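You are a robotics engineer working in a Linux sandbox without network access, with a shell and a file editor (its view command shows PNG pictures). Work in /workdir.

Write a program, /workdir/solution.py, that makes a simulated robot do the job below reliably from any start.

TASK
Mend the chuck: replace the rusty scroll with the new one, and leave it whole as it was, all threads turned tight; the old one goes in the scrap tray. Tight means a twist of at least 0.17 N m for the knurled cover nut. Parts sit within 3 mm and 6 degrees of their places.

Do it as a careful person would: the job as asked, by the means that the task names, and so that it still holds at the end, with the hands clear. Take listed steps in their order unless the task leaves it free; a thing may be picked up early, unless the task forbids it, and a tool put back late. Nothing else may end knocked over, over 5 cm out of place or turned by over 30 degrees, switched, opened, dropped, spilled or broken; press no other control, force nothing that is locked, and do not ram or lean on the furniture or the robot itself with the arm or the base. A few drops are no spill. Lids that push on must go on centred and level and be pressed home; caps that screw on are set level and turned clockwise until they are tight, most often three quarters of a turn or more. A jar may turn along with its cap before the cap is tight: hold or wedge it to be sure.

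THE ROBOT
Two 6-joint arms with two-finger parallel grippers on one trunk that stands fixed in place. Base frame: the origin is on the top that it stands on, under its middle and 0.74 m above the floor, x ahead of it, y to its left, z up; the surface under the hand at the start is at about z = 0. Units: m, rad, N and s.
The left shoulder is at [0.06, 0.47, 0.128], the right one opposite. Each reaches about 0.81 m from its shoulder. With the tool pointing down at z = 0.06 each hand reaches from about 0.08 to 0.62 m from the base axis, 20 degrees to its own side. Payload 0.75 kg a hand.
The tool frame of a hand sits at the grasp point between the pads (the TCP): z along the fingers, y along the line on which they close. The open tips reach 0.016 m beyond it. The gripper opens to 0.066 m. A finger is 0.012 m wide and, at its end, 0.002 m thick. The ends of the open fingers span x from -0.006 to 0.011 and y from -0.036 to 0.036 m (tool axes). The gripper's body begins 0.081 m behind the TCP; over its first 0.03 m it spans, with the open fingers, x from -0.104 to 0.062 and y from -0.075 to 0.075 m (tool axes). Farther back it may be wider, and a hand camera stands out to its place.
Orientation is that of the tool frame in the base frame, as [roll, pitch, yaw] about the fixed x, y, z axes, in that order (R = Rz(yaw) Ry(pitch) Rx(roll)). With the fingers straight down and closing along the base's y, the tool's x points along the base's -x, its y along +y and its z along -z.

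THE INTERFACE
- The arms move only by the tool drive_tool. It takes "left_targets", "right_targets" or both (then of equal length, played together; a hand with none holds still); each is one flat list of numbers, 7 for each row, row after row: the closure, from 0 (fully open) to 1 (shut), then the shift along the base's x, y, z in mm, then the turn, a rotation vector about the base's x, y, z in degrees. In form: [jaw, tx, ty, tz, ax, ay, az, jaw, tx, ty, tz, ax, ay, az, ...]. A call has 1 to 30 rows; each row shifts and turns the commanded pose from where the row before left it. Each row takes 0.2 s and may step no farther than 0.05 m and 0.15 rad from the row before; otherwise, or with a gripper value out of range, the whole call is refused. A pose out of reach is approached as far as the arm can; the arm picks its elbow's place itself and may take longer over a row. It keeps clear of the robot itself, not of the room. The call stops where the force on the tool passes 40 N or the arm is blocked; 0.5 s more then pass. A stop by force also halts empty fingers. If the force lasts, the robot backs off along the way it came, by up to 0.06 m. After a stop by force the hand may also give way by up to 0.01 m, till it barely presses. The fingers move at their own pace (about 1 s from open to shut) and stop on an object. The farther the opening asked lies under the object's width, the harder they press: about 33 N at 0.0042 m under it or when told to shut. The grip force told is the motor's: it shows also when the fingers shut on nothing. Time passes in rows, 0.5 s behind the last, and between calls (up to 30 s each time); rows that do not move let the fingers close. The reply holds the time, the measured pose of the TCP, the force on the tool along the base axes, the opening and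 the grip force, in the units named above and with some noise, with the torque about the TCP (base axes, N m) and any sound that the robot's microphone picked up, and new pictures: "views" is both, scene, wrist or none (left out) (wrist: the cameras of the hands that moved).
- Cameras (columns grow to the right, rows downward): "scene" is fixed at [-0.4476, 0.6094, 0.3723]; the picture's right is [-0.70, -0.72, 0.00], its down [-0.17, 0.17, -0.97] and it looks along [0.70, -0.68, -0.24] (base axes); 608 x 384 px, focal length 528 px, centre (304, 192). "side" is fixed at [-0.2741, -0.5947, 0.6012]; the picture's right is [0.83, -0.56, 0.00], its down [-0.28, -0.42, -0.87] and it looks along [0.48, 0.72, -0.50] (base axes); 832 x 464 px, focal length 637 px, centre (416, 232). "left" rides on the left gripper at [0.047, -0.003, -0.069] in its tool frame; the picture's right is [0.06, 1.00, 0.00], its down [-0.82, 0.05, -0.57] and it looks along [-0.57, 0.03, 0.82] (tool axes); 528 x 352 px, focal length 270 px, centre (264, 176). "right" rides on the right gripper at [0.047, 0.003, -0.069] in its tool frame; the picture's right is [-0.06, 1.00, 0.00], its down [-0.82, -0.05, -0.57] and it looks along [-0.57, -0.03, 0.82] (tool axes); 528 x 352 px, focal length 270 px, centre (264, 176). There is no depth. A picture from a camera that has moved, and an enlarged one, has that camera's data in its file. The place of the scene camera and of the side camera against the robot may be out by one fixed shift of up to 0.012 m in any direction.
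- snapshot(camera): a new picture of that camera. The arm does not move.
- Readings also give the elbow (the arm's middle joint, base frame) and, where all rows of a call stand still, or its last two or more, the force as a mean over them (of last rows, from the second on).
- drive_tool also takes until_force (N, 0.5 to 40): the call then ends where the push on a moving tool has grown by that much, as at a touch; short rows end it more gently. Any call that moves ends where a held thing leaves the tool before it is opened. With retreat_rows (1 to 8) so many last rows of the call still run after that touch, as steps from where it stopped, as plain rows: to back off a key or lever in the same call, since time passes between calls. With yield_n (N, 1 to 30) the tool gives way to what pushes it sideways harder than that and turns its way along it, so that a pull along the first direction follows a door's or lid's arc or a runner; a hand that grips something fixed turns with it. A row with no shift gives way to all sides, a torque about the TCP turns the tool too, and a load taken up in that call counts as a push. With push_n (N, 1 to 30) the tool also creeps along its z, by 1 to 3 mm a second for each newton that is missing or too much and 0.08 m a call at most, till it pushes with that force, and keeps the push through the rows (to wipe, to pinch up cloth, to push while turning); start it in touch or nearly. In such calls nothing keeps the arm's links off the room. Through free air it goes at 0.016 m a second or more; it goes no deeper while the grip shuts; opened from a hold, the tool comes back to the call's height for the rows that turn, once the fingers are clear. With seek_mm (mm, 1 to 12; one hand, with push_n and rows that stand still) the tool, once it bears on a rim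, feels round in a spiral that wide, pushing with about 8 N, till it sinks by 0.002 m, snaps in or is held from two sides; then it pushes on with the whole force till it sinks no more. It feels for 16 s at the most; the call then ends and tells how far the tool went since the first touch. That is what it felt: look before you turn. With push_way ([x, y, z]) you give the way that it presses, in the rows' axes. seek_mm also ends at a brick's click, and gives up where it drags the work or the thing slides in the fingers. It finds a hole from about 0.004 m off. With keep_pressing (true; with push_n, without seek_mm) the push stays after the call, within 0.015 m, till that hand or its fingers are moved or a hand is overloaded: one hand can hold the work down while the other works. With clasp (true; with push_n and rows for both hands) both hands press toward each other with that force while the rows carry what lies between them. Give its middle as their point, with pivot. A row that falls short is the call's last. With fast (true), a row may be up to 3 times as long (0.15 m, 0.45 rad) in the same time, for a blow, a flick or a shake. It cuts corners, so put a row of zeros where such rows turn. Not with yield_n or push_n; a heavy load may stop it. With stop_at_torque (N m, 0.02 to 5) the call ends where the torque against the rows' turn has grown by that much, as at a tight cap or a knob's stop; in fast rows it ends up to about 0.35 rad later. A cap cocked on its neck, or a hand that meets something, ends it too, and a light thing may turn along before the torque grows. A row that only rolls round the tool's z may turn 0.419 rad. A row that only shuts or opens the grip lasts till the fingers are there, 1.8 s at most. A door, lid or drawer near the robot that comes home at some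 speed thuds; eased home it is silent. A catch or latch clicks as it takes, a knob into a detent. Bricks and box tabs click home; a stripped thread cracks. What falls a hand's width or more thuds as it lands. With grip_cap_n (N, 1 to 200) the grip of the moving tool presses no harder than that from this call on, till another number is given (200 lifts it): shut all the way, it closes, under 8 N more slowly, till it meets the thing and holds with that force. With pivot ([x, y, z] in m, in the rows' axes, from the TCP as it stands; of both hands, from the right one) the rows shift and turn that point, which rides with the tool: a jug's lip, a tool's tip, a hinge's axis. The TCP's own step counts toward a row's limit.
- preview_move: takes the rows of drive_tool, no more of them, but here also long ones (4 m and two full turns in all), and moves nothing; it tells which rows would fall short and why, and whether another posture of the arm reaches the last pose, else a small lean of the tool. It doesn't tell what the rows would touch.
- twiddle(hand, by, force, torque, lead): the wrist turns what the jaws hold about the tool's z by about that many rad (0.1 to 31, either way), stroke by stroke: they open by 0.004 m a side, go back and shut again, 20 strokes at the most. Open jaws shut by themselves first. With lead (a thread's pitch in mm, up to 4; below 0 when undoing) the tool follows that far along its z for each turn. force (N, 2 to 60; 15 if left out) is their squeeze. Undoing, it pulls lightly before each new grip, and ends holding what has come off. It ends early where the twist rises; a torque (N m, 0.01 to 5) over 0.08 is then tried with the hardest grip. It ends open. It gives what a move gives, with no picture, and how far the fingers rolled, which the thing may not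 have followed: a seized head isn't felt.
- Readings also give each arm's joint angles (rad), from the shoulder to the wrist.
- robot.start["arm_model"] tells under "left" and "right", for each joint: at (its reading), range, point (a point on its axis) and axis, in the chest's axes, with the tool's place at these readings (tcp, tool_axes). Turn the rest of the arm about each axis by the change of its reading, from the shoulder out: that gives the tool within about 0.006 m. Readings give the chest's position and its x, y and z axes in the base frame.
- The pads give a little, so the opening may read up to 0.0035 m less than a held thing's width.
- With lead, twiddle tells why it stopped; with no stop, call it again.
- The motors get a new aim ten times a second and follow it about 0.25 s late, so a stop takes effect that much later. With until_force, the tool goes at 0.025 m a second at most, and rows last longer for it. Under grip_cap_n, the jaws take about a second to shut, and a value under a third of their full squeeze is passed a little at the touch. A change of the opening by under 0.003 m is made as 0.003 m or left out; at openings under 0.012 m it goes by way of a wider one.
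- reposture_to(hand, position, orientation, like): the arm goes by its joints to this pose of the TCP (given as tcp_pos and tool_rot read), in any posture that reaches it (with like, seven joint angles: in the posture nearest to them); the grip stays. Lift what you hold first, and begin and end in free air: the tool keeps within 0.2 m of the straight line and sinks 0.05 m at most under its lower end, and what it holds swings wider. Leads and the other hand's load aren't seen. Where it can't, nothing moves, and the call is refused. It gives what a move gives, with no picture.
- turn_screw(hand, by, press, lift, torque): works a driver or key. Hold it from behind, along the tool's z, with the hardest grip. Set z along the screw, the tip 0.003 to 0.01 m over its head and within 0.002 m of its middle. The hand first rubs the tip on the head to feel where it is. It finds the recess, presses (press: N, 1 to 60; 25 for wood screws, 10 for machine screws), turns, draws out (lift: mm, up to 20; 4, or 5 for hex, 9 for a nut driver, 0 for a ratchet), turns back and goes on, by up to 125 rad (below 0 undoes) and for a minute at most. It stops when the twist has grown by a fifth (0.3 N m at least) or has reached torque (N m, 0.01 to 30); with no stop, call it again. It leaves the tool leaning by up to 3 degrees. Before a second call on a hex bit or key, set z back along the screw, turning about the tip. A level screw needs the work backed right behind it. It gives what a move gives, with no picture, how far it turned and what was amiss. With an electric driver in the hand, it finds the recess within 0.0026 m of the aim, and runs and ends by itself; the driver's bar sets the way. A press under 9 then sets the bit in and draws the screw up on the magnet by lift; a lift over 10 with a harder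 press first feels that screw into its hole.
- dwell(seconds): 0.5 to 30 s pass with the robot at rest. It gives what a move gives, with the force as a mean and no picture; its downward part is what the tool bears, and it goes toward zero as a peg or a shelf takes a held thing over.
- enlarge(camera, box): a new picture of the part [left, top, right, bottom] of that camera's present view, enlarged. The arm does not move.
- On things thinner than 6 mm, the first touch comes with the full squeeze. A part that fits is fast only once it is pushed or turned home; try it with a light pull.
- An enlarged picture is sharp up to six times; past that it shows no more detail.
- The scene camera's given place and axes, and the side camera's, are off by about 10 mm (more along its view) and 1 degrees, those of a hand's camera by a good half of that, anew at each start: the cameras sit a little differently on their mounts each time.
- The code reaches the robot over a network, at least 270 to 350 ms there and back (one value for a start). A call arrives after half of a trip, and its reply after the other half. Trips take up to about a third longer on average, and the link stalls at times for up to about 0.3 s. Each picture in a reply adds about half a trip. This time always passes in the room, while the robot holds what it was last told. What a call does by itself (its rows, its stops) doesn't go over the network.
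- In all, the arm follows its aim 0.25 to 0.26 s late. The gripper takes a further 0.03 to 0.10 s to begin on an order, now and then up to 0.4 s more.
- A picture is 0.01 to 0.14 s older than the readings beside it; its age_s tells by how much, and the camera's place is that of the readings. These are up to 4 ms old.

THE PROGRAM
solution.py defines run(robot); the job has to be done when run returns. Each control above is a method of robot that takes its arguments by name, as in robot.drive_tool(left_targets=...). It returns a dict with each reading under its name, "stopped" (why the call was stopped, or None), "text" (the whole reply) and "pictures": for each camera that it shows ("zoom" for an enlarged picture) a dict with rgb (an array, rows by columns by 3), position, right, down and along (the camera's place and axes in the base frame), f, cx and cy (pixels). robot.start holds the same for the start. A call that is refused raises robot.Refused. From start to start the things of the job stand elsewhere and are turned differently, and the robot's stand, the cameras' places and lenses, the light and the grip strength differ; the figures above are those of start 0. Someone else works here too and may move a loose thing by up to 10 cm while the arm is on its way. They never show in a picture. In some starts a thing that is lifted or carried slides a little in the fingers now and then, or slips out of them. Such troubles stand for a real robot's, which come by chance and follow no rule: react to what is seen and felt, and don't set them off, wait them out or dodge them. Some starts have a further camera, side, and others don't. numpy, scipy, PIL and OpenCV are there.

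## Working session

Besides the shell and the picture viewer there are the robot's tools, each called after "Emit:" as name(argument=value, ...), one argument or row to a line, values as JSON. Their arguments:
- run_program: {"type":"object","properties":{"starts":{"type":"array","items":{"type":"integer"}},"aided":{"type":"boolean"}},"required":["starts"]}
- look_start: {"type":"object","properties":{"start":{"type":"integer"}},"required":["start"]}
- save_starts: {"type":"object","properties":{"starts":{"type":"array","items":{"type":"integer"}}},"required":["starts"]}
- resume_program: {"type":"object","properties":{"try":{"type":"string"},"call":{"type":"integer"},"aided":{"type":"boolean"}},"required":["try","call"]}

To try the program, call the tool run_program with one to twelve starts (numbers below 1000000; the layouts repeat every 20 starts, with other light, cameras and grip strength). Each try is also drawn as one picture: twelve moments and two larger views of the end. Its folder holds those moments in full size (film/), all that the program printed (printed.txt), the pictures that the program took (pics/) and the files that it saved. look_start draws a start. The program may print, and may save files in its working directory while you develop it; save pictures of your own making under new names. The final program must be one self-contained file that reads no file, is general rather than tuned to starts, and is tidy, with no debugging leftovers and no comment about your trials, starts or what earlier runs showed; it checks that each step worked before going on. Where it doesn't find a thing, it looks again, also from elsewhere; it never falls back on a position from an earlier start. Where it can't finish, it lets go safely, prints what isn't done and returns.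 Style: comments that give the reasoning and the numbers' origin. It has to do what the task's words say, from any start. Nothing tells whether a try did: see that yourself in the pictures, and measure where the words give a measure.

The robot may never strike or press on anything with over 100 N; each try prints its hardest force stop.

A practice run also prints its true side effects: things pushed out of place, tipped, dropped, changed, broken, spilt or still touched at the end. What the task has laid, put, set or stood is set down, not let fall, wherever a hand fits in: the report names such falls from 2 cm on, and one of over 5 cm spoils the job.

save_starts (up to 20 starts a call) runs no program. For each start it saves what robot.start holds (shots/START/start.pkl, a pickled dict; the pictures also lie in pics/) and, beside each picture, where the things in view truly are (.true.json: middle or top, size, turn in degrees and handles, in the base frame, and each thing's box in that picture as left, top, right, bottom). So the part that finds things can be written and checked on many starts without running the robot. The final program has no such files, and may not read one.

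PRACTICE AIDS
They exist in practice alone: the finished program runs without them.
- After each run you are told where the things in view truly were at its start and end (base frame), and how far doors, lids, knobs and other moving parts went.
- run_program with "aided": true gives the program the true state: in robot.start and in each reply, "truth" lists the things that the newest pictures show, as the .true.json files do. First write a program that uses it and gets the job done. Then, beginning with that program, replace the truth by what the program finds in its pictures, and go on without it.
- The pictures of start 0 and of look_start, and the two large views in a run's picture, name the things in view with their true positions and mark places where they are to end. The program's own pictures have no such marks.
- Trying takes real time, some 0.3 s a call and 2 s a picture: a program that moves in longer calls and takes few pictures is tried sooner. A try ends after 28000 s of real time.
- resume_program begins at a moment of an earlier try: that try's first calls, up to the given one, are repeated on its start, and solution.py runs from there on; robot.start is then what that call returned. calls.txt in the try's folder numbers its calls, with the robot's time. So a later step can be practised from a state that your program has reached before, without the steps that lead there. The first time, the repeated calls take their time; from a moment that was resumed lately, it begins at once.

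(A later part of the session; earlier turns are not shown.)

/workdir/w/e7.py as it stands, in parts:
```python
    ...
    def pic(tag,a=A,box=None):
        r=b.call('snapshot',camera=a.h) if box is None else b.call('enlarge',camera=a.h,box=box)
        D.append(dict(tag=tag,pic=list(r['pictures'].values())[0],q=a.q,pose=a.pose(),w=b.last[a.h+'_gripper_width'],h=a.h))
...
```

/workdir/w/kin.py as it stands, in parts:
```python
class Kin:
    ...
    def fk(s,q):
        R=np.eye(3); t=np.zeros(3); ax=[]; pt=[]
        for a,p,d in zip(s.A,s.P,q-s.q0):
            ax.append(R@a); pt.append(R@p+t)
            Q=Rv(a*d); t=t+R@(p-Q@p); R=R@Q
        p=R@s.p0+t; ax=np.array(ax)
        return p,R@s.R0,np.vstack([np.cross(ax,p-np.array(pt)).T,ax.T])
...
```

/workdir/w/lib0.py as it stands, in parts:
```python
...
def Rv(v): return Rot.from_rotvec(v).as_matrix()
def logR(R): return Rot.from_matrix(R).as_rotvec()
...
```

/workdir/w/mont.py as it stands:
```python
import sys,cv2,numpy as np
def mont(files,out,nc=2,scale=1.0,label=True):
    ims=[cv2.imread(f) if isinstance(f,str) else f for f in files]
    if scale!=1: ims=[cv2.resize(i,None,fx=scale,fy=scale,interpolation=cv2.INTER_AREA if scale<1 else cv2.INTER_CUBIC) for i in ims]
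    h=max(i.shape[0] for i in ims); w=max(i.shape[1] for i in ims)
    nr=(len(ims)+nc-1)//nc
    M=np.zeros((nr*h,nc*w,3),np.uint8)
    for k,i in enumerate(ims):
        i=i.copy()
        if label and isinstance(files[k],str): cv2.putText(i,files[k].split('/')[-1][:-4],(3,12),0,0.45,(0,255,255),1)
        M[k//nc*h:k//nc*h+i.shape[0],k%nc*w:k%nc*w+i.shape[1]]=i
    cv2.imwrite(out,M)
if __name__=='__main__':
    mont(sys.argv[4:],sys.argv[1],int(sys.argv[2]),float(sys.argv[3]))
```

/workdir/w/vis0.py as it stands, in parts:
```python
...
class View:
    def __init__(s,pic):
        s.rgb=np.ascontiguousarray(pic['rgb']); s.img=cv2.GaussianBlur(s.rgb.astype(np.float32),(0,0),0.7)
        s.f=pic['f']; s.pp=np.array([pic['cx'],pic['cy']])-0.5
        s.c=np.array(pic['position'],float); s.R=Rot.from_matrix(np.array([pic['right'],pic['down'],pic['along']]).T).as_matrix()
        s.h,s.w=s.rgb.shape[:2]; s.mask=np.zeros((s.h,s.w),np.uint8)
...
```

View /workdir/w/a.png

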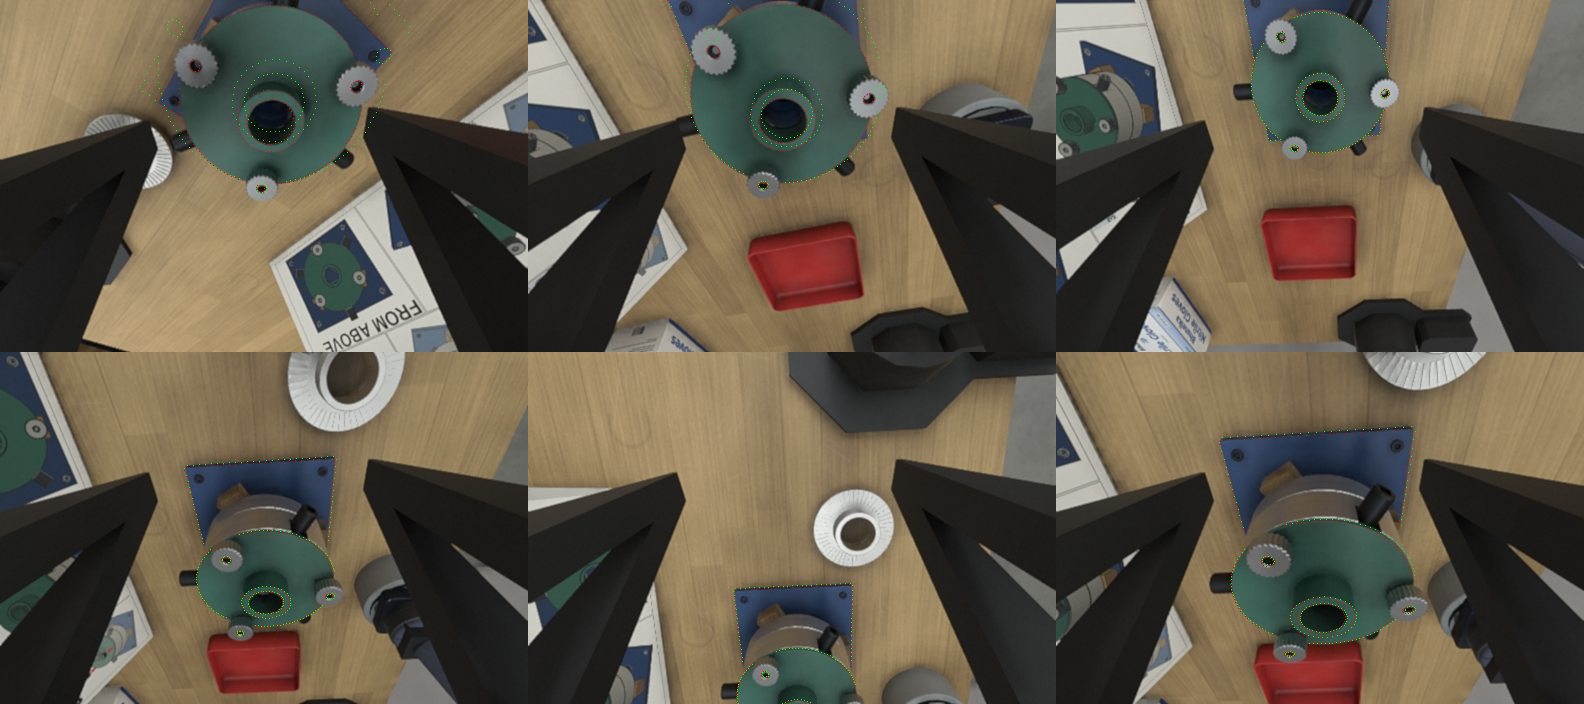

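```bash
cd /workdir; cat > w/vis1.py <<'E'
from scipy.optimize import least_squares
def rigid(R=None,p=(0,0,0)):
    T=np.eye(4); T[:3,3]=p
    if R is not None: T[:3,:3]=R
    return T
def apply(T,P): return np.asarray(P)@T[:3,:3].T+T[:3,3]
inv=np.linalg.inv
ANY,GREEN,BLUE,DARK,GREY=range(5)
class Shot:
    def __init__(s,pic,T=None):
        s.rgb=np.ascontiguousarray(pic['rgb']); s.img=cv2.GaussianBlur(s.rgb.astype(np.float32),(0,0),0.7)
        s.f=pic['f']; s.pp=np.array([pic['cx'],pic['cy']])-0.5
        s.T=T if T is not None else rigid(Rot.from_matrix(np.array([pic['right'],pic['down'],pic['along']]).T).as_matrix(),pic['position'])
        s.h,s.w=s.rgb.shape[:2]; s.mask=np.zeros((s.h,s.w),np.uint8)
        l=np.log(s.img+10); r,g,b=l[...,0],l[...,1],l[...,2]
        s.cue=np.dstack([np.clip(np.minimum(g-r,g-b+0.12),-0.03,0.18)*400,np.clip(b-np.maximum(r,g),-0.05,0.2)*300,-np.clip(l.mean(2),3.6,4.7)*80,np.clip(b-r,-0.6,-0.1)*150]).astype(np.float32)
    def proj(s,P):
        X=(np.asarray(P)-s.T[:3,3])@s.T[:3,:3]
        return s.f*X[...,:2]/np.maximum(X[...,2:],1e-4)+s.pp
    def ray(s,uv):
        uv=np.asarray(uv,float); return np.concatenate([(uv-s.pp)/s.f,np.ones(uv.shape[:-1]+(1,))],-1)@s.T[:3,:3].T
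    def onz(s,uv,z):
        d=s.ray(uv); c=s.T[:3,3]; return c+d*((z-c[2])/np.minimum(d[...,2:],-1e-3))
    def sample(s,img,uv):
        return cv2.remap(img,uv[...,0].astype(np.float32),uv[...,1].astype(np.float32),cv2.INTER_LINEAR,borderMode=cv2.BORDER_REPLICATE)
    def sees(s,uv):
        iu=np.clip(uv.round(),0,[s.w-1,s.h-1]).astype(int)
        return (uv[:,0]>2)&(uv[:,0]<s.w-3)&(uv[:,1]>2)&(uv[:,1]<s.h-3)&(s.mask[iu[:,1],iu[:,0]]==0)
    def edges(s,uv,n,cue,L):
        """n points out of the thing that the cue names."""
        t=np.c_[-n[:,1],n[:,0]]; k=np.arange(-L-1,L+1.01,0.5); g=uv[:,None]+k[None,:,None]*n[:,None]
        pr=sum(s.sample(s.img,g+a*t[:,None]) for a in (-1,0,1))/3
        d=np.linalg.norm(pr[:,2:]-pr[:,:-2],axis=2); r=np.arange(len(uv))
        w=np.sqrt(d)
        if cue.any():
            pc=sum(s.sample(s.cue,g+a*t[:,None]) for a in (-1,1))[r,:,np.maximum(cue-1,0)]/2
            dc=np.maximum(pc[:,:-2]-pc[:,2:],0); dc=cv2.dilate(dc,np.ones((1,3)))
            w=np.where(cue[:,None]>0,np.sqrt(np.sqrt(d)*dc)*(dc>2),w)
        kk=k[1:-1]; pk=(d[:,1:-1]>=d[:,2:])&(d[:,1:-1]>d[:,:-2])&(d[:,1:-1]>3)
        sc=w[:,1:-1]*pk*np.exp(-0.5*(kk[1:-1]/(0.8*L))**2)
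        i=sc.argmax(1)+1; a,b,c=d[r,i-1],d[r,i],d[r,i+1]
        return kk[i]+0.25*(a-c)/np.minimum(a-2*b+c,-1e-6),sc.max(1)>0,b
def pack(P,T,cue):
    return np.c_[P,T,np.full(len(P),cue)]
def ring(c,r,n,cue=ANY,eye=None,low=None,hole=False):
    """Anticlockwise seen from above; with low, the silhouette of a cylinder that reaches down to there."""
    a=(np.arange(n)+.5)*2*np.pi/n; u=np.c_[np.cos(a),np.sin(a),0*a]; P=np.array(c)+r*u
    if low is not None: P[((eye-P)*u).sum(1)>0,2]=low
    return pack(P,np.c_[-u[:,1],u[:,0],0*a]*(-1 if hole else 1),cue)
def line(a,b,n,cue=ANY):
    a=np.array(a,float);b=np.array(b,float); t=(np.arange(n)+.5)[:,None]/n
    return pack(a+(b-a)*t,np.tile((b-a)/np.linalg.norm(b-a),(n,1)),cue)
def unhidden(E,eye,cyls):
    P=E[:,:3]; h=np.zeros(len(P),bool); d=eye-P; dz=np.where(abs(d[:,2])<1e-6,1e-6,d[:,2])
    for (x,y,r,z0,z1) in cyls:
        t=np.sort(np.clip((np.array([z0,z1])-P[:,2:])/dz[:,None],0,1),1); t0,t1=t.T
        w=np.array([x,y])-P[:,:2]; t=np.clip((w*d[:,:2]).sum(1)/((d[:,:2]**2).sum(1)+1e-12),t0,t1)
        h|=(t1>t0+1e-6)&(np.linalg.norm(w-t[:,None]*d[:,:2],axis=1)<r)
    return E[~h]
def measure(v,E,T,L):
    P=apply(T,E[:,:3]); uv=v.proj(P); keep=v.sees(uv)&((P-v.T[:3,3])@v.T[:3,2]>0.01); P,uv,E=P[keep],uv[keep],E[keep]
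    if len(P)==0: return P,np.zeros((0,2)),np.zeros(0),np.zeros(0,bool),E
    t=v.proj(P+1e-4*E[:,3:6]@T[:3,:3].T)-uv; t/=np.linalg.norm(t,axis=1,keepdims=True)+1e-12; n=np.c_[-t[:,1],t[:,0]]
    off,ok,b=v.edges(uv,n,E[:,6].astype(int),L)
    return P,n,off,ok,E
class Fit: pass
def fit(v,shape,T0,sigma,Ls,T=None):
    """sigma: prior on shift (world) and turn about the shape's origin (world axes)."""
    T=(T0 if T is None else T).copy(); W=np.diag(1/np.array(sigma,float)**2) if np.ndim(sigma)==1 else sigma; Rc=v.T[:3,:3]; out=Fit(); H=np.zeros((6,6))
    for L in Ls:
        P,n,off,ok,E=measure(v,shape(apply(inv(T),v.T[:3,3])),T,L)
        if ok.sum()<6: break
        X=(P[ok]-v.T[:3,3])@Rc; m=n[ok]
        g=(v.f/X[:,2:]*np.c_[m,-(m*X[:,:2]).sum(1)/X[:,2]])@Rc.T
        J=np.c_[g,np.cross(P[ok]-T[:3,3],g)]; x0=np.r_[T[:3,3]-T0[:3,3],logR(T[:3,:3]@T0[:3,:3].T)]; x=np.zeros(6)
        for c in np.geomspace(L*0.7,max(0.35,L/8),6):
            w=1/(1+((off[ok]-J@x)/c)**2)**2/max(0.7,L/3)**2; H=J.T@(J*w[:,None])
            x=np.linalg.solve(H+W,J.T@(w*off[ok])-W@x0)
        T=rigid(Rv(x[3:])@T[:3,:3],T[:3,3]+x[:3])
    P,n,off,ok,E=measure(v,shape(apply(inv(T),v.T[:3,3])),T,2.5)
    out.T=T; out.H=H; out.n=len(P); out.hits=int((ok&(abs(off)<0.8)).sum()); out.score=out.hits/max(out.n,1); out.rms=np.median(abs(off[ok])) if ok.any() else 9
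    return out
def draw(v,shape,T,col=(0,255,0),im=None,k=1):
    if im is None: im=cv2.resize(v.rgb[...,::-1],None,fx=k,fy=k,interpolation=cv2.INTER_CUBIC)
    P,n,off,ok,E=measure(v,shape(apply(inv(T),v.T[:3,3])),T,2.5)
    for u,g in zip(v.proj(P),ok&(abs(off)<0.8)):
        cv2.circle(im,tuple(((u+.5)*k-.5).round().astype(int).tolist()),0 if k<2 else 1,col if g else (0,0,255),-1)
    return im
G=dict(rc=0.0625,zc=0.092,rho=0.0209,rhi=0.015,zh=0.112,rn=0.0555,zn=0.108,rnh=0.0033,pl=0.075,pw=0.085,zp=0.008,z0=0.0,zcl=0.088)
def studs(): return [G['rn']*np.array([np.cos(a),np.sin(a),0]) for a in np.radians([60,180,300])]
def plate(eye):
    q=[np.array([G['pl']*x,G['pw']*y,0]) for x,y in((1,1),(-1,1),(-1,-1),(1,-1))]; M=[]
    for a,b in zip(q,q[1:]+q[:1]):
        z=[0,0,G['z0'] if (eye-a)@(a+b)>0 else G['zp']]; M.append(line(a+z,b+z,24,BLUE))
    return np.vstack(M)
def closed(eye):
    M=[ring([0,0,G['zc']],G['rc'],110,GREEN,eye,G['zcl']),ring([0,0,G['zh']],G['rho'],30),ring([0,0,G['zh']],G['rhi'],40),plate(eye)]
    M+=[ring(n+[0,0,G['zn']],G['rnh'],14,DARK) for n in studs()]
    return unhidden(np.vstack(M),eye,[(n[0],n[1],0.013,0.092,0.1075) for n in studs()]+[(0,0,0.0205,0.092,0.1115),(0,0,0.064,0.02,0.087),(0,0,0.0615,0.087,0.0915)])
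E
cat > w/cal5.py <<'E'
import sys,time; sys.path.insert(0,'w')
from mont import mont
for f in ('lib0','kin','vis1'): exec(open(f'w/{f}.py').read())
def fmask(v):
    cv2.fillPoly(v.mask,[np.array([[205,105],[215,168],[150,352],[0,352],[0,170]]),np.array([[335,100],[330,158],[405,352],[528,352],[528,150]])],1)
    v.mask&=cv2.dilate((v.img.max(2)<50).astype(np.uint8),np.ones((7,7)))
def prop(K,q,th,Xm):
    dq=th[:6].copy(); p,R,J=K.fk(q)
    dq[[1,2,4]]+=th[15:18]*np.array([J[2,1],J[2,2],J[2,4]])/0.4
    p,R,_=K.fk(q+dq); Rb=Rv(np.r_[th[18:20],0]); p=Rb@p; R=Rb@R
    return rigid(R@Rv(th[9:12])@Xm[1],p+R@(Xm[0]+th[6:9])+th[12:15])
def fitmodel(K,obs,Xm,sig,C):
    def f(x):
        th=x*sig; r=[x]
        for q,T in obs:
            A=prop(K,q,th,Xm); w=logR(T[:3,:3]@A[:3,:3].T); lever=C+[0,0,.1]-T[:3,3]
            r+=[(T[:3,3]-A[:3,3]+np.cross(w,lever))/0.0003,w/0.003]
        return np.concatenate(r)
    s=least_squares(f,np.zeros(len(sig))); return s.x*sig,s.fun[len(sig):].reshape(-1,6)*([.3]*3+[.172]*3)
SIG=np.r_[[0.05]*6,[0.005]*3,[0.01]*3,[0.01]*3,[0.03]*3,[1e-6]*2]
if __name__=='__main__':
  rng=np.random.default_rng(0)
  for s,cy in ((0,0),(28,-.05),(37,-.1)):
    D,st=pickle.load(open(f'runs/010_start{s}/data.pkl','rb')); C=np.array([.17,cy,0]); K=Kin(st,'right'); TC=rigid(p=C)
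    v=Shot(D[0]['pic']); p,R=D[0]['pose']; Xm=(R.T@(v.T[:3,3]-p),R.T@v.T[:3,:3]); obs=[]; th=np.zeros(len(SIG)); out=[]
    for d in D[:25]:
        v=Shot(d['pic'],prop(K,d['q'],th,Xm)); fmask(v); t0=time.time()
        F=[fit(v,closed,TC,[.02]*3+[.08]*3,(20,14,10,7,5,3,2,2),rigid(Rv(rng.normal(0,.04,3)*(i>0)),C+rng.normal(0,.006,3)*(i>0))) for i in range(6)]
        f=max(F,key=lambda f:f.score); v.T=TC@inv(f.T)@v.T; d['v']=v
        print('%.2f'%f.score,end=' ')
        obs.append((d['q'],v.T)); out.append((d['tag'],d['q'],v.T))
        if len(obs) in(1,2,4,8,12,25): th,res=fitmodel(K,obs,Xm,SIG,C)
    pickle.dump((out,Xm),open(f'w/obs{s}.pkl','wb'))
    print('\n',s,'dq',np.degrees(th[:6]).round(2),'mount',(th[6:9]*1000).round(1),np.degrees(th[9:12]).round(2),'base',(th[12:15]*1000).round(1),'k',np.degrees(th[15:18]).round(2)); print(res.std(0))
    if s==0:
        for o,r in zip(out,res): print(o[0],r.round(2))
E
python3 w/cal5.py
```

```text
0.90 0.94 0.96 0.93 0.92 0.91 0.90 0.84 0.89 0.91 0.93 0.91 0.90 0.89 0.92 0.86 0.91 0.84 0.93 0.83 0.94 0.88 0.92 0.97 0.93 
 0 dq [ 1.33  1.23 -0.67 -4.63 -1.82  3.25] mount [10.  -2.6 -1.7] [0.5  0.39 0.16] base [-6.6  2.   7.7] k [ 0.15 -0.7   0.89]
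[0.4631 0.7314 0.7529 0.3483 0.2444 0.0998]
0_0_0.21_0 [ 0.14  0.06  0.1   0.01  0.1  -0.18]
0_0_0.21_-50 [ 0.17 -0.4  -0.15 -0.14 -0.18 -0.15]
0_0_0.21_40 [ 0.3   0.46 -0.11  0.1  -0.16 -0.1 ]
0_0_0.21_80 [ 0.11  0.37 -0.13 -0.02 -0.02  0.12]
0_0_0.21_120 [-0.15  0.42  0.01  0.05 -0.    0.05]
0_0_0.21_160 [-0.49  0.46 -0.09 -0.1   0.06  0.06]
0_0_0.21_200 [-0.09  0.37  0.83 -0.2  -0.44 -0.05]
0_0_0.21_235 [-0.39  0.11 -0.02 -0.27 -0.01 -0.03]
0_0_0.21_160 [-0.65  0.69 -0.27 -0.12  0.02  0.07]
0_0_0.28_90 [-0.23 -0.05 -0.1   0.09 -0.07 -0.05]
0_0_0.16_90 [ 0.09  0.73 -0.3  -0.17 -0.07  0.03]
0_-0.05_0.2_90 [-0.12  0.01 -0.32  0.06 -0.11  0.1 ]
0_-0.12_0.2_90 [-0.18 -0.51 -0.21  0.24 -0.24 -0.02]
0_-0.2_0.25_90 [-0.04  0.31 -0.48  0.25 -0.32 -0.07]
0_-0.1_0.33_90 [-0.65 -0.8   0.07  0.21 -0.13 -0.01]
0_-0.08_0.15_90 [ 0.16  0.24 -0.62 -0.04 -0.24 -0.06]
-0.08_-0.08_0.2_45 [ 0.31 -0.24 -0.39  0.32 -0.06 -0.  ]
0.08_-0.08_0.22_135 [ 1.12 -0.61  1.35  0.38 -1.03 -0.08]
-0.1_-0.2_0.25_60 [ 0.   -0.6  -0.95  0.37 -0.14  0.04]
0.1_-0.2_0.28_115 [ 1.25 -2.63  3.01 -1.5   0.44  0.13]
0_-0.04_0.2_90 [-0.2  -0.59 -0.1   0.06 -0.07  0.17]
0_0.04_0.2_90 [-0.6   1.16 -0.64 -0.16 -0.01 -0.19]
0.04_0_0.2_90 [ 0.52  0.91  0.01  0.02 -0.02  0.2 ]
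-0.04_0_0.2_90 [-0.45 -0.12 -0.29  0.01 -0.07 -0.07]
0_0_0.21_60 [ 0.07  0.26 -0.21  0.04 -0.14  0.02]
0.90 0.93 0.94 0.90 0.88 0.92 0.88 0.88 0.87 0.94 0.95 0.96 0.93 0.94 0.91 0.86 0.94 0.90 0.97 0.93 0.95 0.87 0.90 0.91 0.93 
 28 dq [ 0.73  0.98 -0.8  -2.21 -2.61 -1.09] mount [-3.1  4.1  2. ] [ 0.6   0.18 -0.09] base [-10.9  -0.4   2.7] k [ 0.09 -0.46  0.65]
[0.3248 0.3604 0.48   0.1637 0.2    0.0933]
0.89 0.97 0.98 0.93 0.94 0.93 0.92 0.92 0.89 0.93 0.88 0.91 0.88 0.90 0.92 0.80 0.91 0.92 0.89 0.92 0.90 0.90 0.89 0.95 0.96 
 37 dq [-0.47  0.26 -0.22  1.37 -0.23 -0.63] mount [-6.3  1.8  8.6] [ 0.26  0.4  -0.05] base [-1.3 -1.7  1.8] k [ 0.03 -0.09  0.33]
[0.266  0.4703 0.2667 0.204  0.1243 0.087 ]
```

```bash
cd /workdir; cat > w/cal6.py <<'E'
exec(open('w/cal5.py').read().split("\nif __name__=='__main__'")[0])
from scipy.sparse import lil_matrix
keys=['rho','rhi','zh','zn','rnh','pl','pw','zp','z0','rc','zcl','zc']
for s,cy in ((0,0),(28,-.05),(37,-.1)):
    D,st=pickle.load(open(f'runs/010_start{s}/data.pkl','rb')); C=np.array([.17,cy,0]); K=Kin(st,'right'); TC=rigid(p=C)
    out,Xm=pickle.load(open(f'w/obs{s}.pkl','rb')); V=[]
    for d,o in zip(D,out): v=Shot(d['pic'],inv(TC)@o[2]); fmask(v); V.append(v)
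    # derivative of points wrt geometry
    G0=dict(G); ex=np.zeros(4)
    rows=[]
    for i,v in enumerate(V):
        eye=v.T[:3,3]; uh=unhidden
        unhidden=lambda E,e,c:E
        E0=closed(eye); dE=[]
        for k in keys:
            G[k]+=1e-6; dE.append((closed(eye)-E0)[:,:3]/1e-6); G[k]-=1e-6
        unhidden=lambda E,e,c:uh(np.c_[E,np.arange(len(E))],e,c)
        E=closed(eye); unhidden=uh
        P,n,off,ok,E=measure(v,E,np.eye(4),2.5); P,n,off,E=P[ok],n[ok],off[ok],E[ok]; idx=E[:,7].astype(int)
        X=(P-eye)@v.T[:3,:3]; g=(v.f/X[:,2:]*np.c_[n,-(n*X[:,:2]).sum(1)/X[:,2]])@v.T[:3,:3].T
        xy=X[:,:2]/X[:,2:]; J=np.zeros((len(P),len(keys)+4+6*len(V)))
        J[:,:len(keys)]=np.array([(g*d[idx]).sum(1) for d in dE]).T
        J[:,len(keys)]=v.f*(xy*n).sum(1); J[:,len(keys)+1]=v.f*(xy*n).sum(1)*(xy**2).sum(1); J[:,len(keys)+2:len(keys)+4]=n
        J[:,len(keys)+4+6*i:len(keys)+10+6*i]=np.c_[g,np.cross(P,g)]
        rows.append((J,off))
    J=np.vstack([r[0] for r in rows]); y=np.concatenate([r[1] for r in rows]); x=np.zeros(J.shape[1]); W=np.zeros(J.shape[1]); W[keys.index('zc')]=1e14
    for c in (1,.5,.3,.3,.3,.3,.3):
        w=1/(1+((y-J@x)/c)**2)**2; x=np.linalg.solve(J.T@(J*w[:,None])+np.diag(W+1e-6),J.T@(w*y))
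    print({k:round(float(G[k]+a)*1000,2) for k,a in zip(keys,x)},x[len(keys):len(keys)+4],np.median(abs(y)),np.median(abs(y-J@x)))
E
python3 w/cal6.py
```

```text
{'rho': 20.83, 'rhi': 14.87, 'zh': 111.73, 'zn': 107.94, 'rnh': 3.23, 'pl': 75.04, 'pw': 85.15, 'zp': 7.24, 'z0': 2.04, 'rc': 62.26, 'zcl': 89.22, 'zc': 92.0} [-0.0018 -0.0036  0.0173  0.1577] 0.16738227009773254 0.14414359109415859
{'rho': 20.81, 'rhi': 14.95, 'zh': 111.68, 'zn': 107.76, 'rnh': 3.32, 'pl': 75.25, 'pw': 85.41, 'zp': 7.11, 'z0': 1.65, 'rc': 62.35, 'zcl': 88.89, 'zc': 92.0} [-0.0033 -0.0044  0.1492 -0.6475] 0.15971727669239044 0.14345137513718864
{'rho': 20.84, 'rhi': 14.86, 'zh': 111.85, 'zn': 108.02, 'rnh': 3.23, 'pl': 75.29, 'pw': 85.43, 'zp': 6.98, 'z0': 1.66, 'rc': 62.37, 'zcl': 89.28, 'zc': 92.0} [-0.0055 -0.002   0.3968 -0.8255] 0.17454004287719727 0.15306890246738125
```

```bash
cd /workdir; sed -i 's/^G=dict.*/G=dict(rc=0.06235,zc=0.092,rho=0.02083,rhi=0.0149,zh=0.1118,rn=0.0555,zn=0.1079,rnh=0.00325,pl=0.0752,pw=0.0853,zp=0.0071,z0=0.0017,zcl=0.0891)/' w/vis1.py; python3 w/cal5.py | grep -A1 ' dq'; cat > /tmp/a.py <<'E'
import pickle,sys,cv2,numpy as np; sys.path.insert(0,'w')
from mont import mont
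ims=[]
for s in (28,37):
    D,st=pickle.load(open(f'runs/010_start{s}/data.pkl','rb'))
    ims+=[(255*(d['pic']['rgb'][...,::-1]/255.)**0.5).astype(np.uint8) for d in D if d['tag'] in('fz0','fz0.6','f0.3')]
mont(ims,'w/a.png',3)
E
python3 /tmp/a.py
```

```text
 0 dq [ 1.36  1.12 -0.71 -4.64 -1.67  3.25] mount [ 9.6 -2.6 -2.2] [0.49 0.46 0.16] base [-6.3  2.5  5.9] k [ 0.13 -0.67  0.6 ]
[0.3242 0.5158 0.6607 0.3326 0.251  0.0835]
--
 28 dq [ 0.75  0.81 -0.69 -2.21 -2.56 -1.07] mount [-3.5  4.1  1.4] [ 0.6   0.24 -0.09] base [-10.5   0.1   1.2] k [ 0.05 -0.4   0.44]
[0.2342 0.1982 0.4079 0.1222 0.2157 0.1005]
--
 37 dq [-0.47 -0.   -0.01  1.38 -0.24 -0.62] mount [-6.7  1.9  7.7] [ 0.27  0.47 -0.05] base [-1.  -1.   0.7] k [-0.13 -0.02  0.18]
[0.1813 0.2542 0.2628 0.1331 0.0711 0.0877]
```

View /workdir/w/a.png

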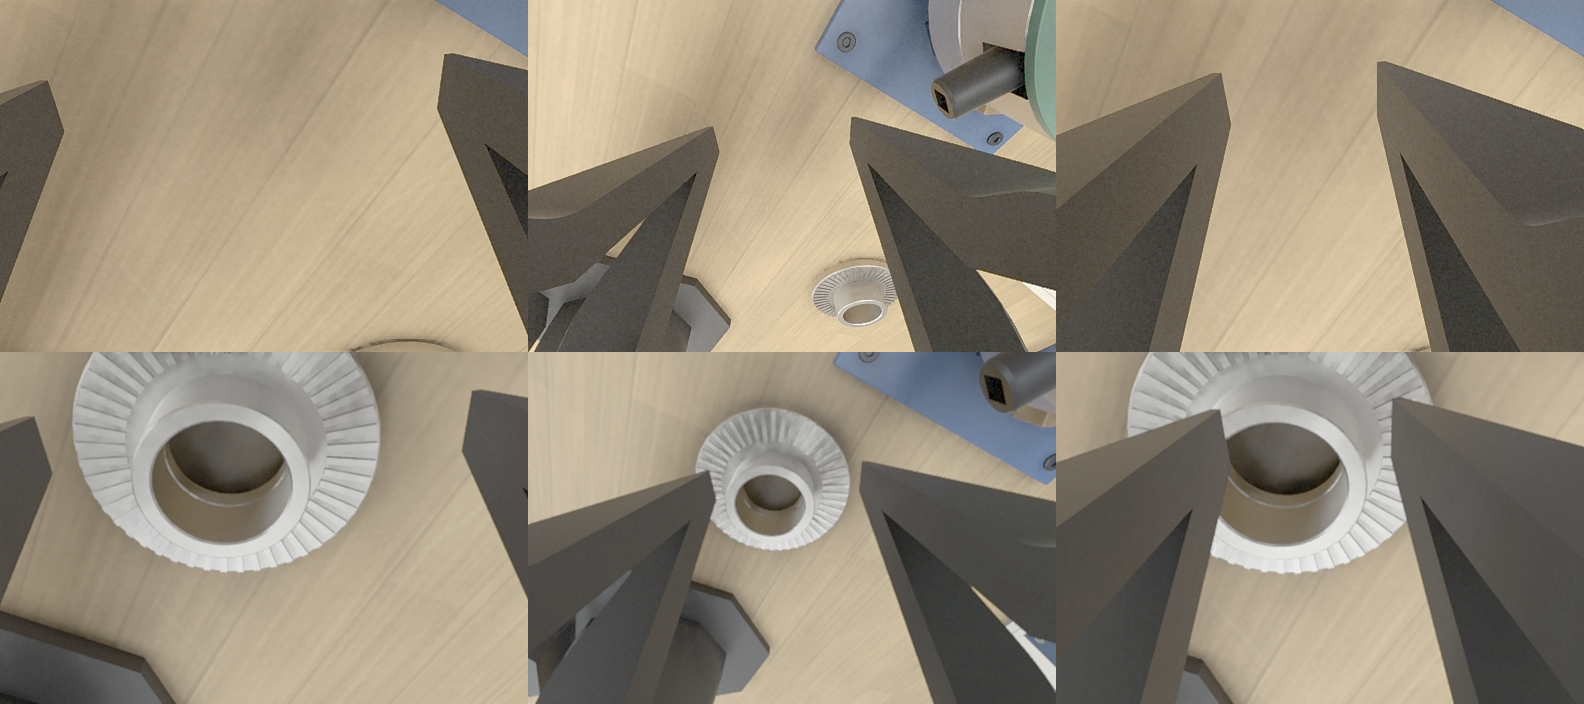

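```bash
cd /workdir; cat > w/cal7.py <<'E'
exec(open('w/cal5.py').read().split("\nif __name__=='__main__'")[0])
FG=dict(xa=.005,xb=-.005,y0=0.,xc=-.016,yc=0.,t=.0015,xd=.012,yd=.016)
def fingers(w):
    def shape(eye):
        M=[]; g=FG; z=.016
        for s in (1,-1):
            pts=[(g['xc'],g['y0']+g['yc'],z-.03),(g['xb'],g['y0'],z),(g['xa'],g['y0'],z),(g['xa'],g['y0']+g['t'],z),(g['xd'],g['y0']+g['yd'],z-.03)]
            pts=[np.array([x,s*(w/2+y),z]) for x,y,z in pts]
            for i,n in ((0,30),(1,14),(3,30)):
                a,b=pts[i],pts[i+1]; a,b=a+(b-a)*.05,b+(a-b)*.05
                M.append(line(*((a,b) if s<0 else (b,a)),n,DARK))
        return np.vstack(M)
    return shape
if __name__=='__main__':
  S=[]
  for s,cy in ((0,0),(28,-.05),(37,-.1)):
    D,st=pickle.load(open(f'runs/010_start{s}/data.pkl','rb')); C=np.array([.17,cy,0]); K=Kin(st,'right')
    out,Xm=pickle.load(open(f'w/obs{s}.pkl','rb')); SIG[15:]=1e-6; th,res=fitmodel(K,[o[1:] for o in out],Xm,SIG,C)
    X=rigid(Rv(th[9:12])@Xm[1],Xm[0]+th[6:9]); print(X[:3,3],res.std(0))
    S.append((X,[d for d in D[25:] if d['tag'][1]=='z']))
  keys=list(FG); dX=np.zeros((3,6))
  for L in (20,14,10,6,4,3,2,2):
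    O=[]
    for i,(X,ds) in enumerate(S):
        for d in ds:
            v=Shot(d['pic'],rigid(Rv(dX[i,3:])@X[:3,:3],X[:3,3]+dX[i,:3])); E=fingers(d['w'])(None)
            P,n,off,ok,E2=measure(v,np.c_[E,np.arange(len(E))],np.eye(4),L)
            O.append((i,v,d['w'],E2[ok,7].astype(int),n[ok],v.proj(P[ok])+off[ok,None]*n[ok]))
    def f(x):
        FG.update(dict(zip(keys,x))); dX[:]=x[len(keys):].reshape(3,6); r=[]
        for i,v,w,idx,n,e in O:
            X=S[i][0]; v.T=rigid(Rv(dX[i,3:])@X[:3,:3],X[:3,3]+dX[i,:3]); r.append(((v.proj(fingers(w)(None)[idx,:3])-e)*n).sum(1))
        r=np.concatenate(r); c=max(.3,L/4); r=np.sign(r)*c*np.sqrt(np.log1p((r/c)**2))
        return np.r_[r,(dX/[.0002,.0002,.005,.002,.002,.002]).ravel()]
    s=least_squares(f,np.r_[[FG[k] for k in keys],dX.ravel()],x_scale=1e-3); f(s.x)
  print({k:round(float(x)*1000,2) for k,x in FG.items()},np.median(abs(s.fun)),len(s.fun)); print(dX*1000)
  mont([draw(v,fingers(w),np.eye(4)) for i,v,w,*_ in O[::2]],'w/a.png',3)
E
python3 w/cal7.py
```

```text
[ 0.0555  0.0001 -0.0714] [0.3421 0.5128 0.6799 0.3303 0.2542 0.0838]
[ 0.0445  0.0069 -0.0675] [0.2369 0.2041 0.4131 0.1153 0.2194 0.1016]
[ 0.0392  0.0047 -0.0609] [0.1791 0.2526 0.2545 0.144  0.0749 0.0878]
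{'xa': 8.56, 'xb': -1.27, 'y0': -0.12, 'xc': -12.17, 'yc': 3.04, 't': 2.09, 'xd': 14.53, 'yd': 15.27} 0.2066113394936026 1572
[[ 0.0594 -0.2349 -1.5809  0.3684 -0.124   0.059 ]
 [ 0.0656 -0.1441  0.0962 -2.841  -0.0325 11.3388]
 [-0.1241 -0.1016 -0.1761 -1.2024  0.0988  5.334 ]]
```

View /workdir/w/a.png

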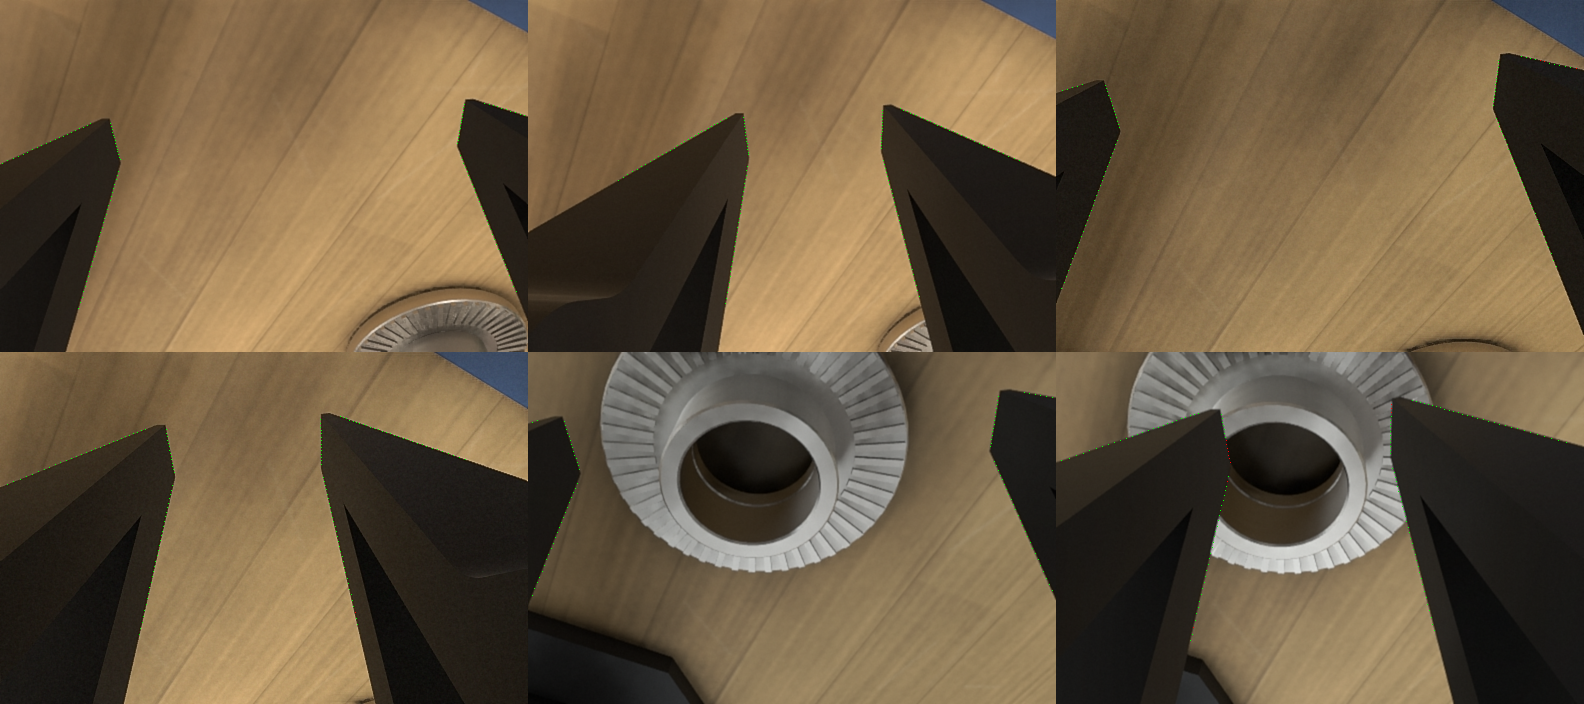

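```bash
cd /workdir; ls; ls w runs; cat w/lib0.py; cat w/kin.py
```

```text
pics
runs
shots
solution.py
start0
w
runs:
002_start16
003_start0
004_start0
005_start0
005_start23
005_start5
006_start0
007_start0
008_start0
009_start0
010_start0
010_start28
010_start37

w:
a.png
an1.py
cal1.py
cal2.py
cal3.py
cal4.py
cal5.py
cal6.py
cal7.py
e1.py
e2.py
e3.py
e4.py
e5.py
e6.py
e7.py
kin.py
lib0.py
m_scene0.png
m_scene1.png
mont.py
obs0.pkl
obs28.pkl
obs37.pkl
poses0.pkl
vis0.py
vis1.py
import numpy as np, cv2, pickle, math
from scipy.spatial.transform import Rotation as Rot
np.set_printoptions(precision=4,suppress=True,linewidth=200)
def Rv(v): return Rot.from_rotvec(v).as_matrix()
def logR(R): return Rot.from_matrix(R).as_rotvec()
def Rz(a): return Rv([0,0,a])
DOWN=np.diag([-1.,1,-1])
def down(yaw_deg): return Rz(math.radians(yaw_deg))@DOWN
LOG=[]
class Bot:
    def __init__(s,robot):
        s.r=robot; s.last=dict(robot.start); s.jaw={'left':0,'right':0}; s.n=0
    def call(s,name,**kw):
        r=getattr(s.r,name)(**kw); s.n+=1
        s.last.update({k:v for k,v in r.items()})
        LOG.append((name,kw,{k:(v if k!='pictures' else {c:{a:b for a,b in p.items() if a!='rgb'} for c,p in v.items()}) for k,v in r.items()}, {k:v for k,v in s.last.items() if k.startswith(('left_','right_'))}))
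        return r
    def pose(s,h):
        return np.array(s.last[h+'_tcp_pos']),Rot.from_euler('xyz',s.last[h+'_tool_rot']).as_matrix()
    def shift(s,h,d,w=(0,0,0),jaw=None,step=0.03,hold=0,**kw):
        if jaw is not None: s.jaw[h]=jaw
        d=np.array(d,float); w=np.array(w,float)
        n=max(1,int(math.ceil(max(np.linalg.norm(d)/step,np.linalg.norm(w)/0.13))))
        row=[s.jaw[h]]+list(d/n*1000)+list(np.degrees(w)/n)
        rows=[row]*n+[[s.jaw[h],0,0,0,0,0,0]]*hold
        for i in range(0,len(rows),30):
            r=s.call('drive_tool',**{h+'_targets':[float(x) for q in rows[i:i+30] for x in q]},**kw)
        return r
    def goto(s,h,p,R,**kw):
        p0,R0=s.pose(h)
        return s.shift(h,np.array(p)-p0,logR(R@R0.T),**kw)
    def show(s,h,tag=''):
        p,R=s.pose(h); l=s.last
        print(s.n,tag,'t',l['t'],'p',p*1000,'rot',np.degrees(logR(R@DOWN.T)).round(1),'F',l[h+'_ft_force'],'T',l[h+'_torque'],'w',l[h+'_gripper_width'],l[h+'_gripper_force'],'stop',l['stopped'])
    def save(s): pickle.dump(LOG,open('log.pkl','wb'))
class Kin:
    J=[0,1,3,4,5,6]
    def __init__(s,start,h):
        m=start['arm_model'][h]; C=np.array(start['chest position'])
        s.q0=np.array(m['at'])[s.J]; s.P=np.array(m['point'])[s.J]+[0,0,0.128]
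        A=np.array(m['axis'])[s.J]; s.A=A/np.linalg.norm(A,axis=1)[:,None]
        s.p0=np.array(m['tcp'])+[0,0,0.128]; s.R0=Rot.from_matrix(np.array(m['tool_axes']).T).as_matrix()
        s.lim=np.array(m['range'])[s.J]
    def fk(s,q):
        R=np.eye(3); t=np.zeros(3); ax=[]; pt=[]
        for a,p,d in zip(s.A,s.P,q-s.q0):
            ax.append(R@a); pt.append(R@p+t)
            Q=Rv(a*d); t=t+R@(p-Q@p); R=R@Q
        p=R@s.p0+t; ax=np.array(ax)
        return p,R@s.R0,np.vstack([np.cross(ax,p-np.array(pt)).T,ax.T])
    def ik(s,p,R,q):
        q=np.array(q,float)
        for _ in range(30):
            a,B,J=s.fk(q); e=np.r_[p-a,logR(R@B.T)]
            d=np.linalg.solve(J.T@J+1e-8*np.eye(6),J.T@e); d*=min(1,0.5/max(np.abs(d).max(),1e-9)); q+=d
            if np.abs(d).max()<1e-7: break
        return q
def qread(K,l,h):
    qr=np.array(l[h+'_joint angles'])[K.J]
    p=np.array(l[h+'_tcp_pos']); R=Rot.from_euler('xyz',l[h+'_tool_rot']).as_matrix()
    a,B,J=K.fk(qr); W=np.array([6,6,6,1,1,1.])
    A=np.vstack([J*W[:,None],np.eye(6)]); e=np.r_[np.r_[p-a,logR(R@B.T)]*W,np.zeros(6)]
    return qr+np.linalg.lstsq(A,e,rcond=None)[0]
DEAD=np.array([3.5,12,9.5,3,3,3.5])*1e-3
class Arm:
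    def __init__(s,b,h): s.b=b; s.h=h; s.K=Kin(b.r.start,h); s.jaw=0.
    @property
    def q(s): return qread(s.K,s.b.last,s.h)
    def pose(s): return s.K.fk(s.q)[:2]
    def rows(s,rows,**kw):
        for i in range(0,len(rows),30):
            r=s.b.call('drive_tool',**{s.h+'_targets':[float(x) for v in rows[i:i+30] for x in [s.jaw,*(v[:3]*1000),*np.degrees(v[3:])]]},**kw)
            if r['stopped']: break
        return r
    def go(s,p,R,step=0.03,gain=1,hold=2,**kw):
        q=s.q; p0,R0,J=s.K.fk(q); d=np.r_[p-p0,logR(R@R0.T)]
        n=max(1,int(math.ceil(max(np.linalg.norm(d[:3])/step,np.linalg.norm(d[3:])/0.12))))
        lag=np.zeros(6); rows=[]
        for k in range(1,n+1):
            q1=s.K.ik(p0+d[:3]*k/n,Rv(d[3:]*k/n)@R0,q); dq=(q1-q)*n; q=q1
            new=np.clip(dq/0.0012,-1,1)*DEAD*gain
            J=s.K.fk(q)[2]; pre=J@(new-lag); lag=new
            if k==1: rows.append(pre); rows.append(d/n)
            else: rows.append(d/n+pre)
        rows+=[np.zeros(6)]*hold+[-J@lag]
        return s.rows(rows,**kw)
    def err(s,p,R):
        p0,R0=s.pose(); return np.r_[(p-p0)*1000,np.degrees(logR(R@R0.T))]
```

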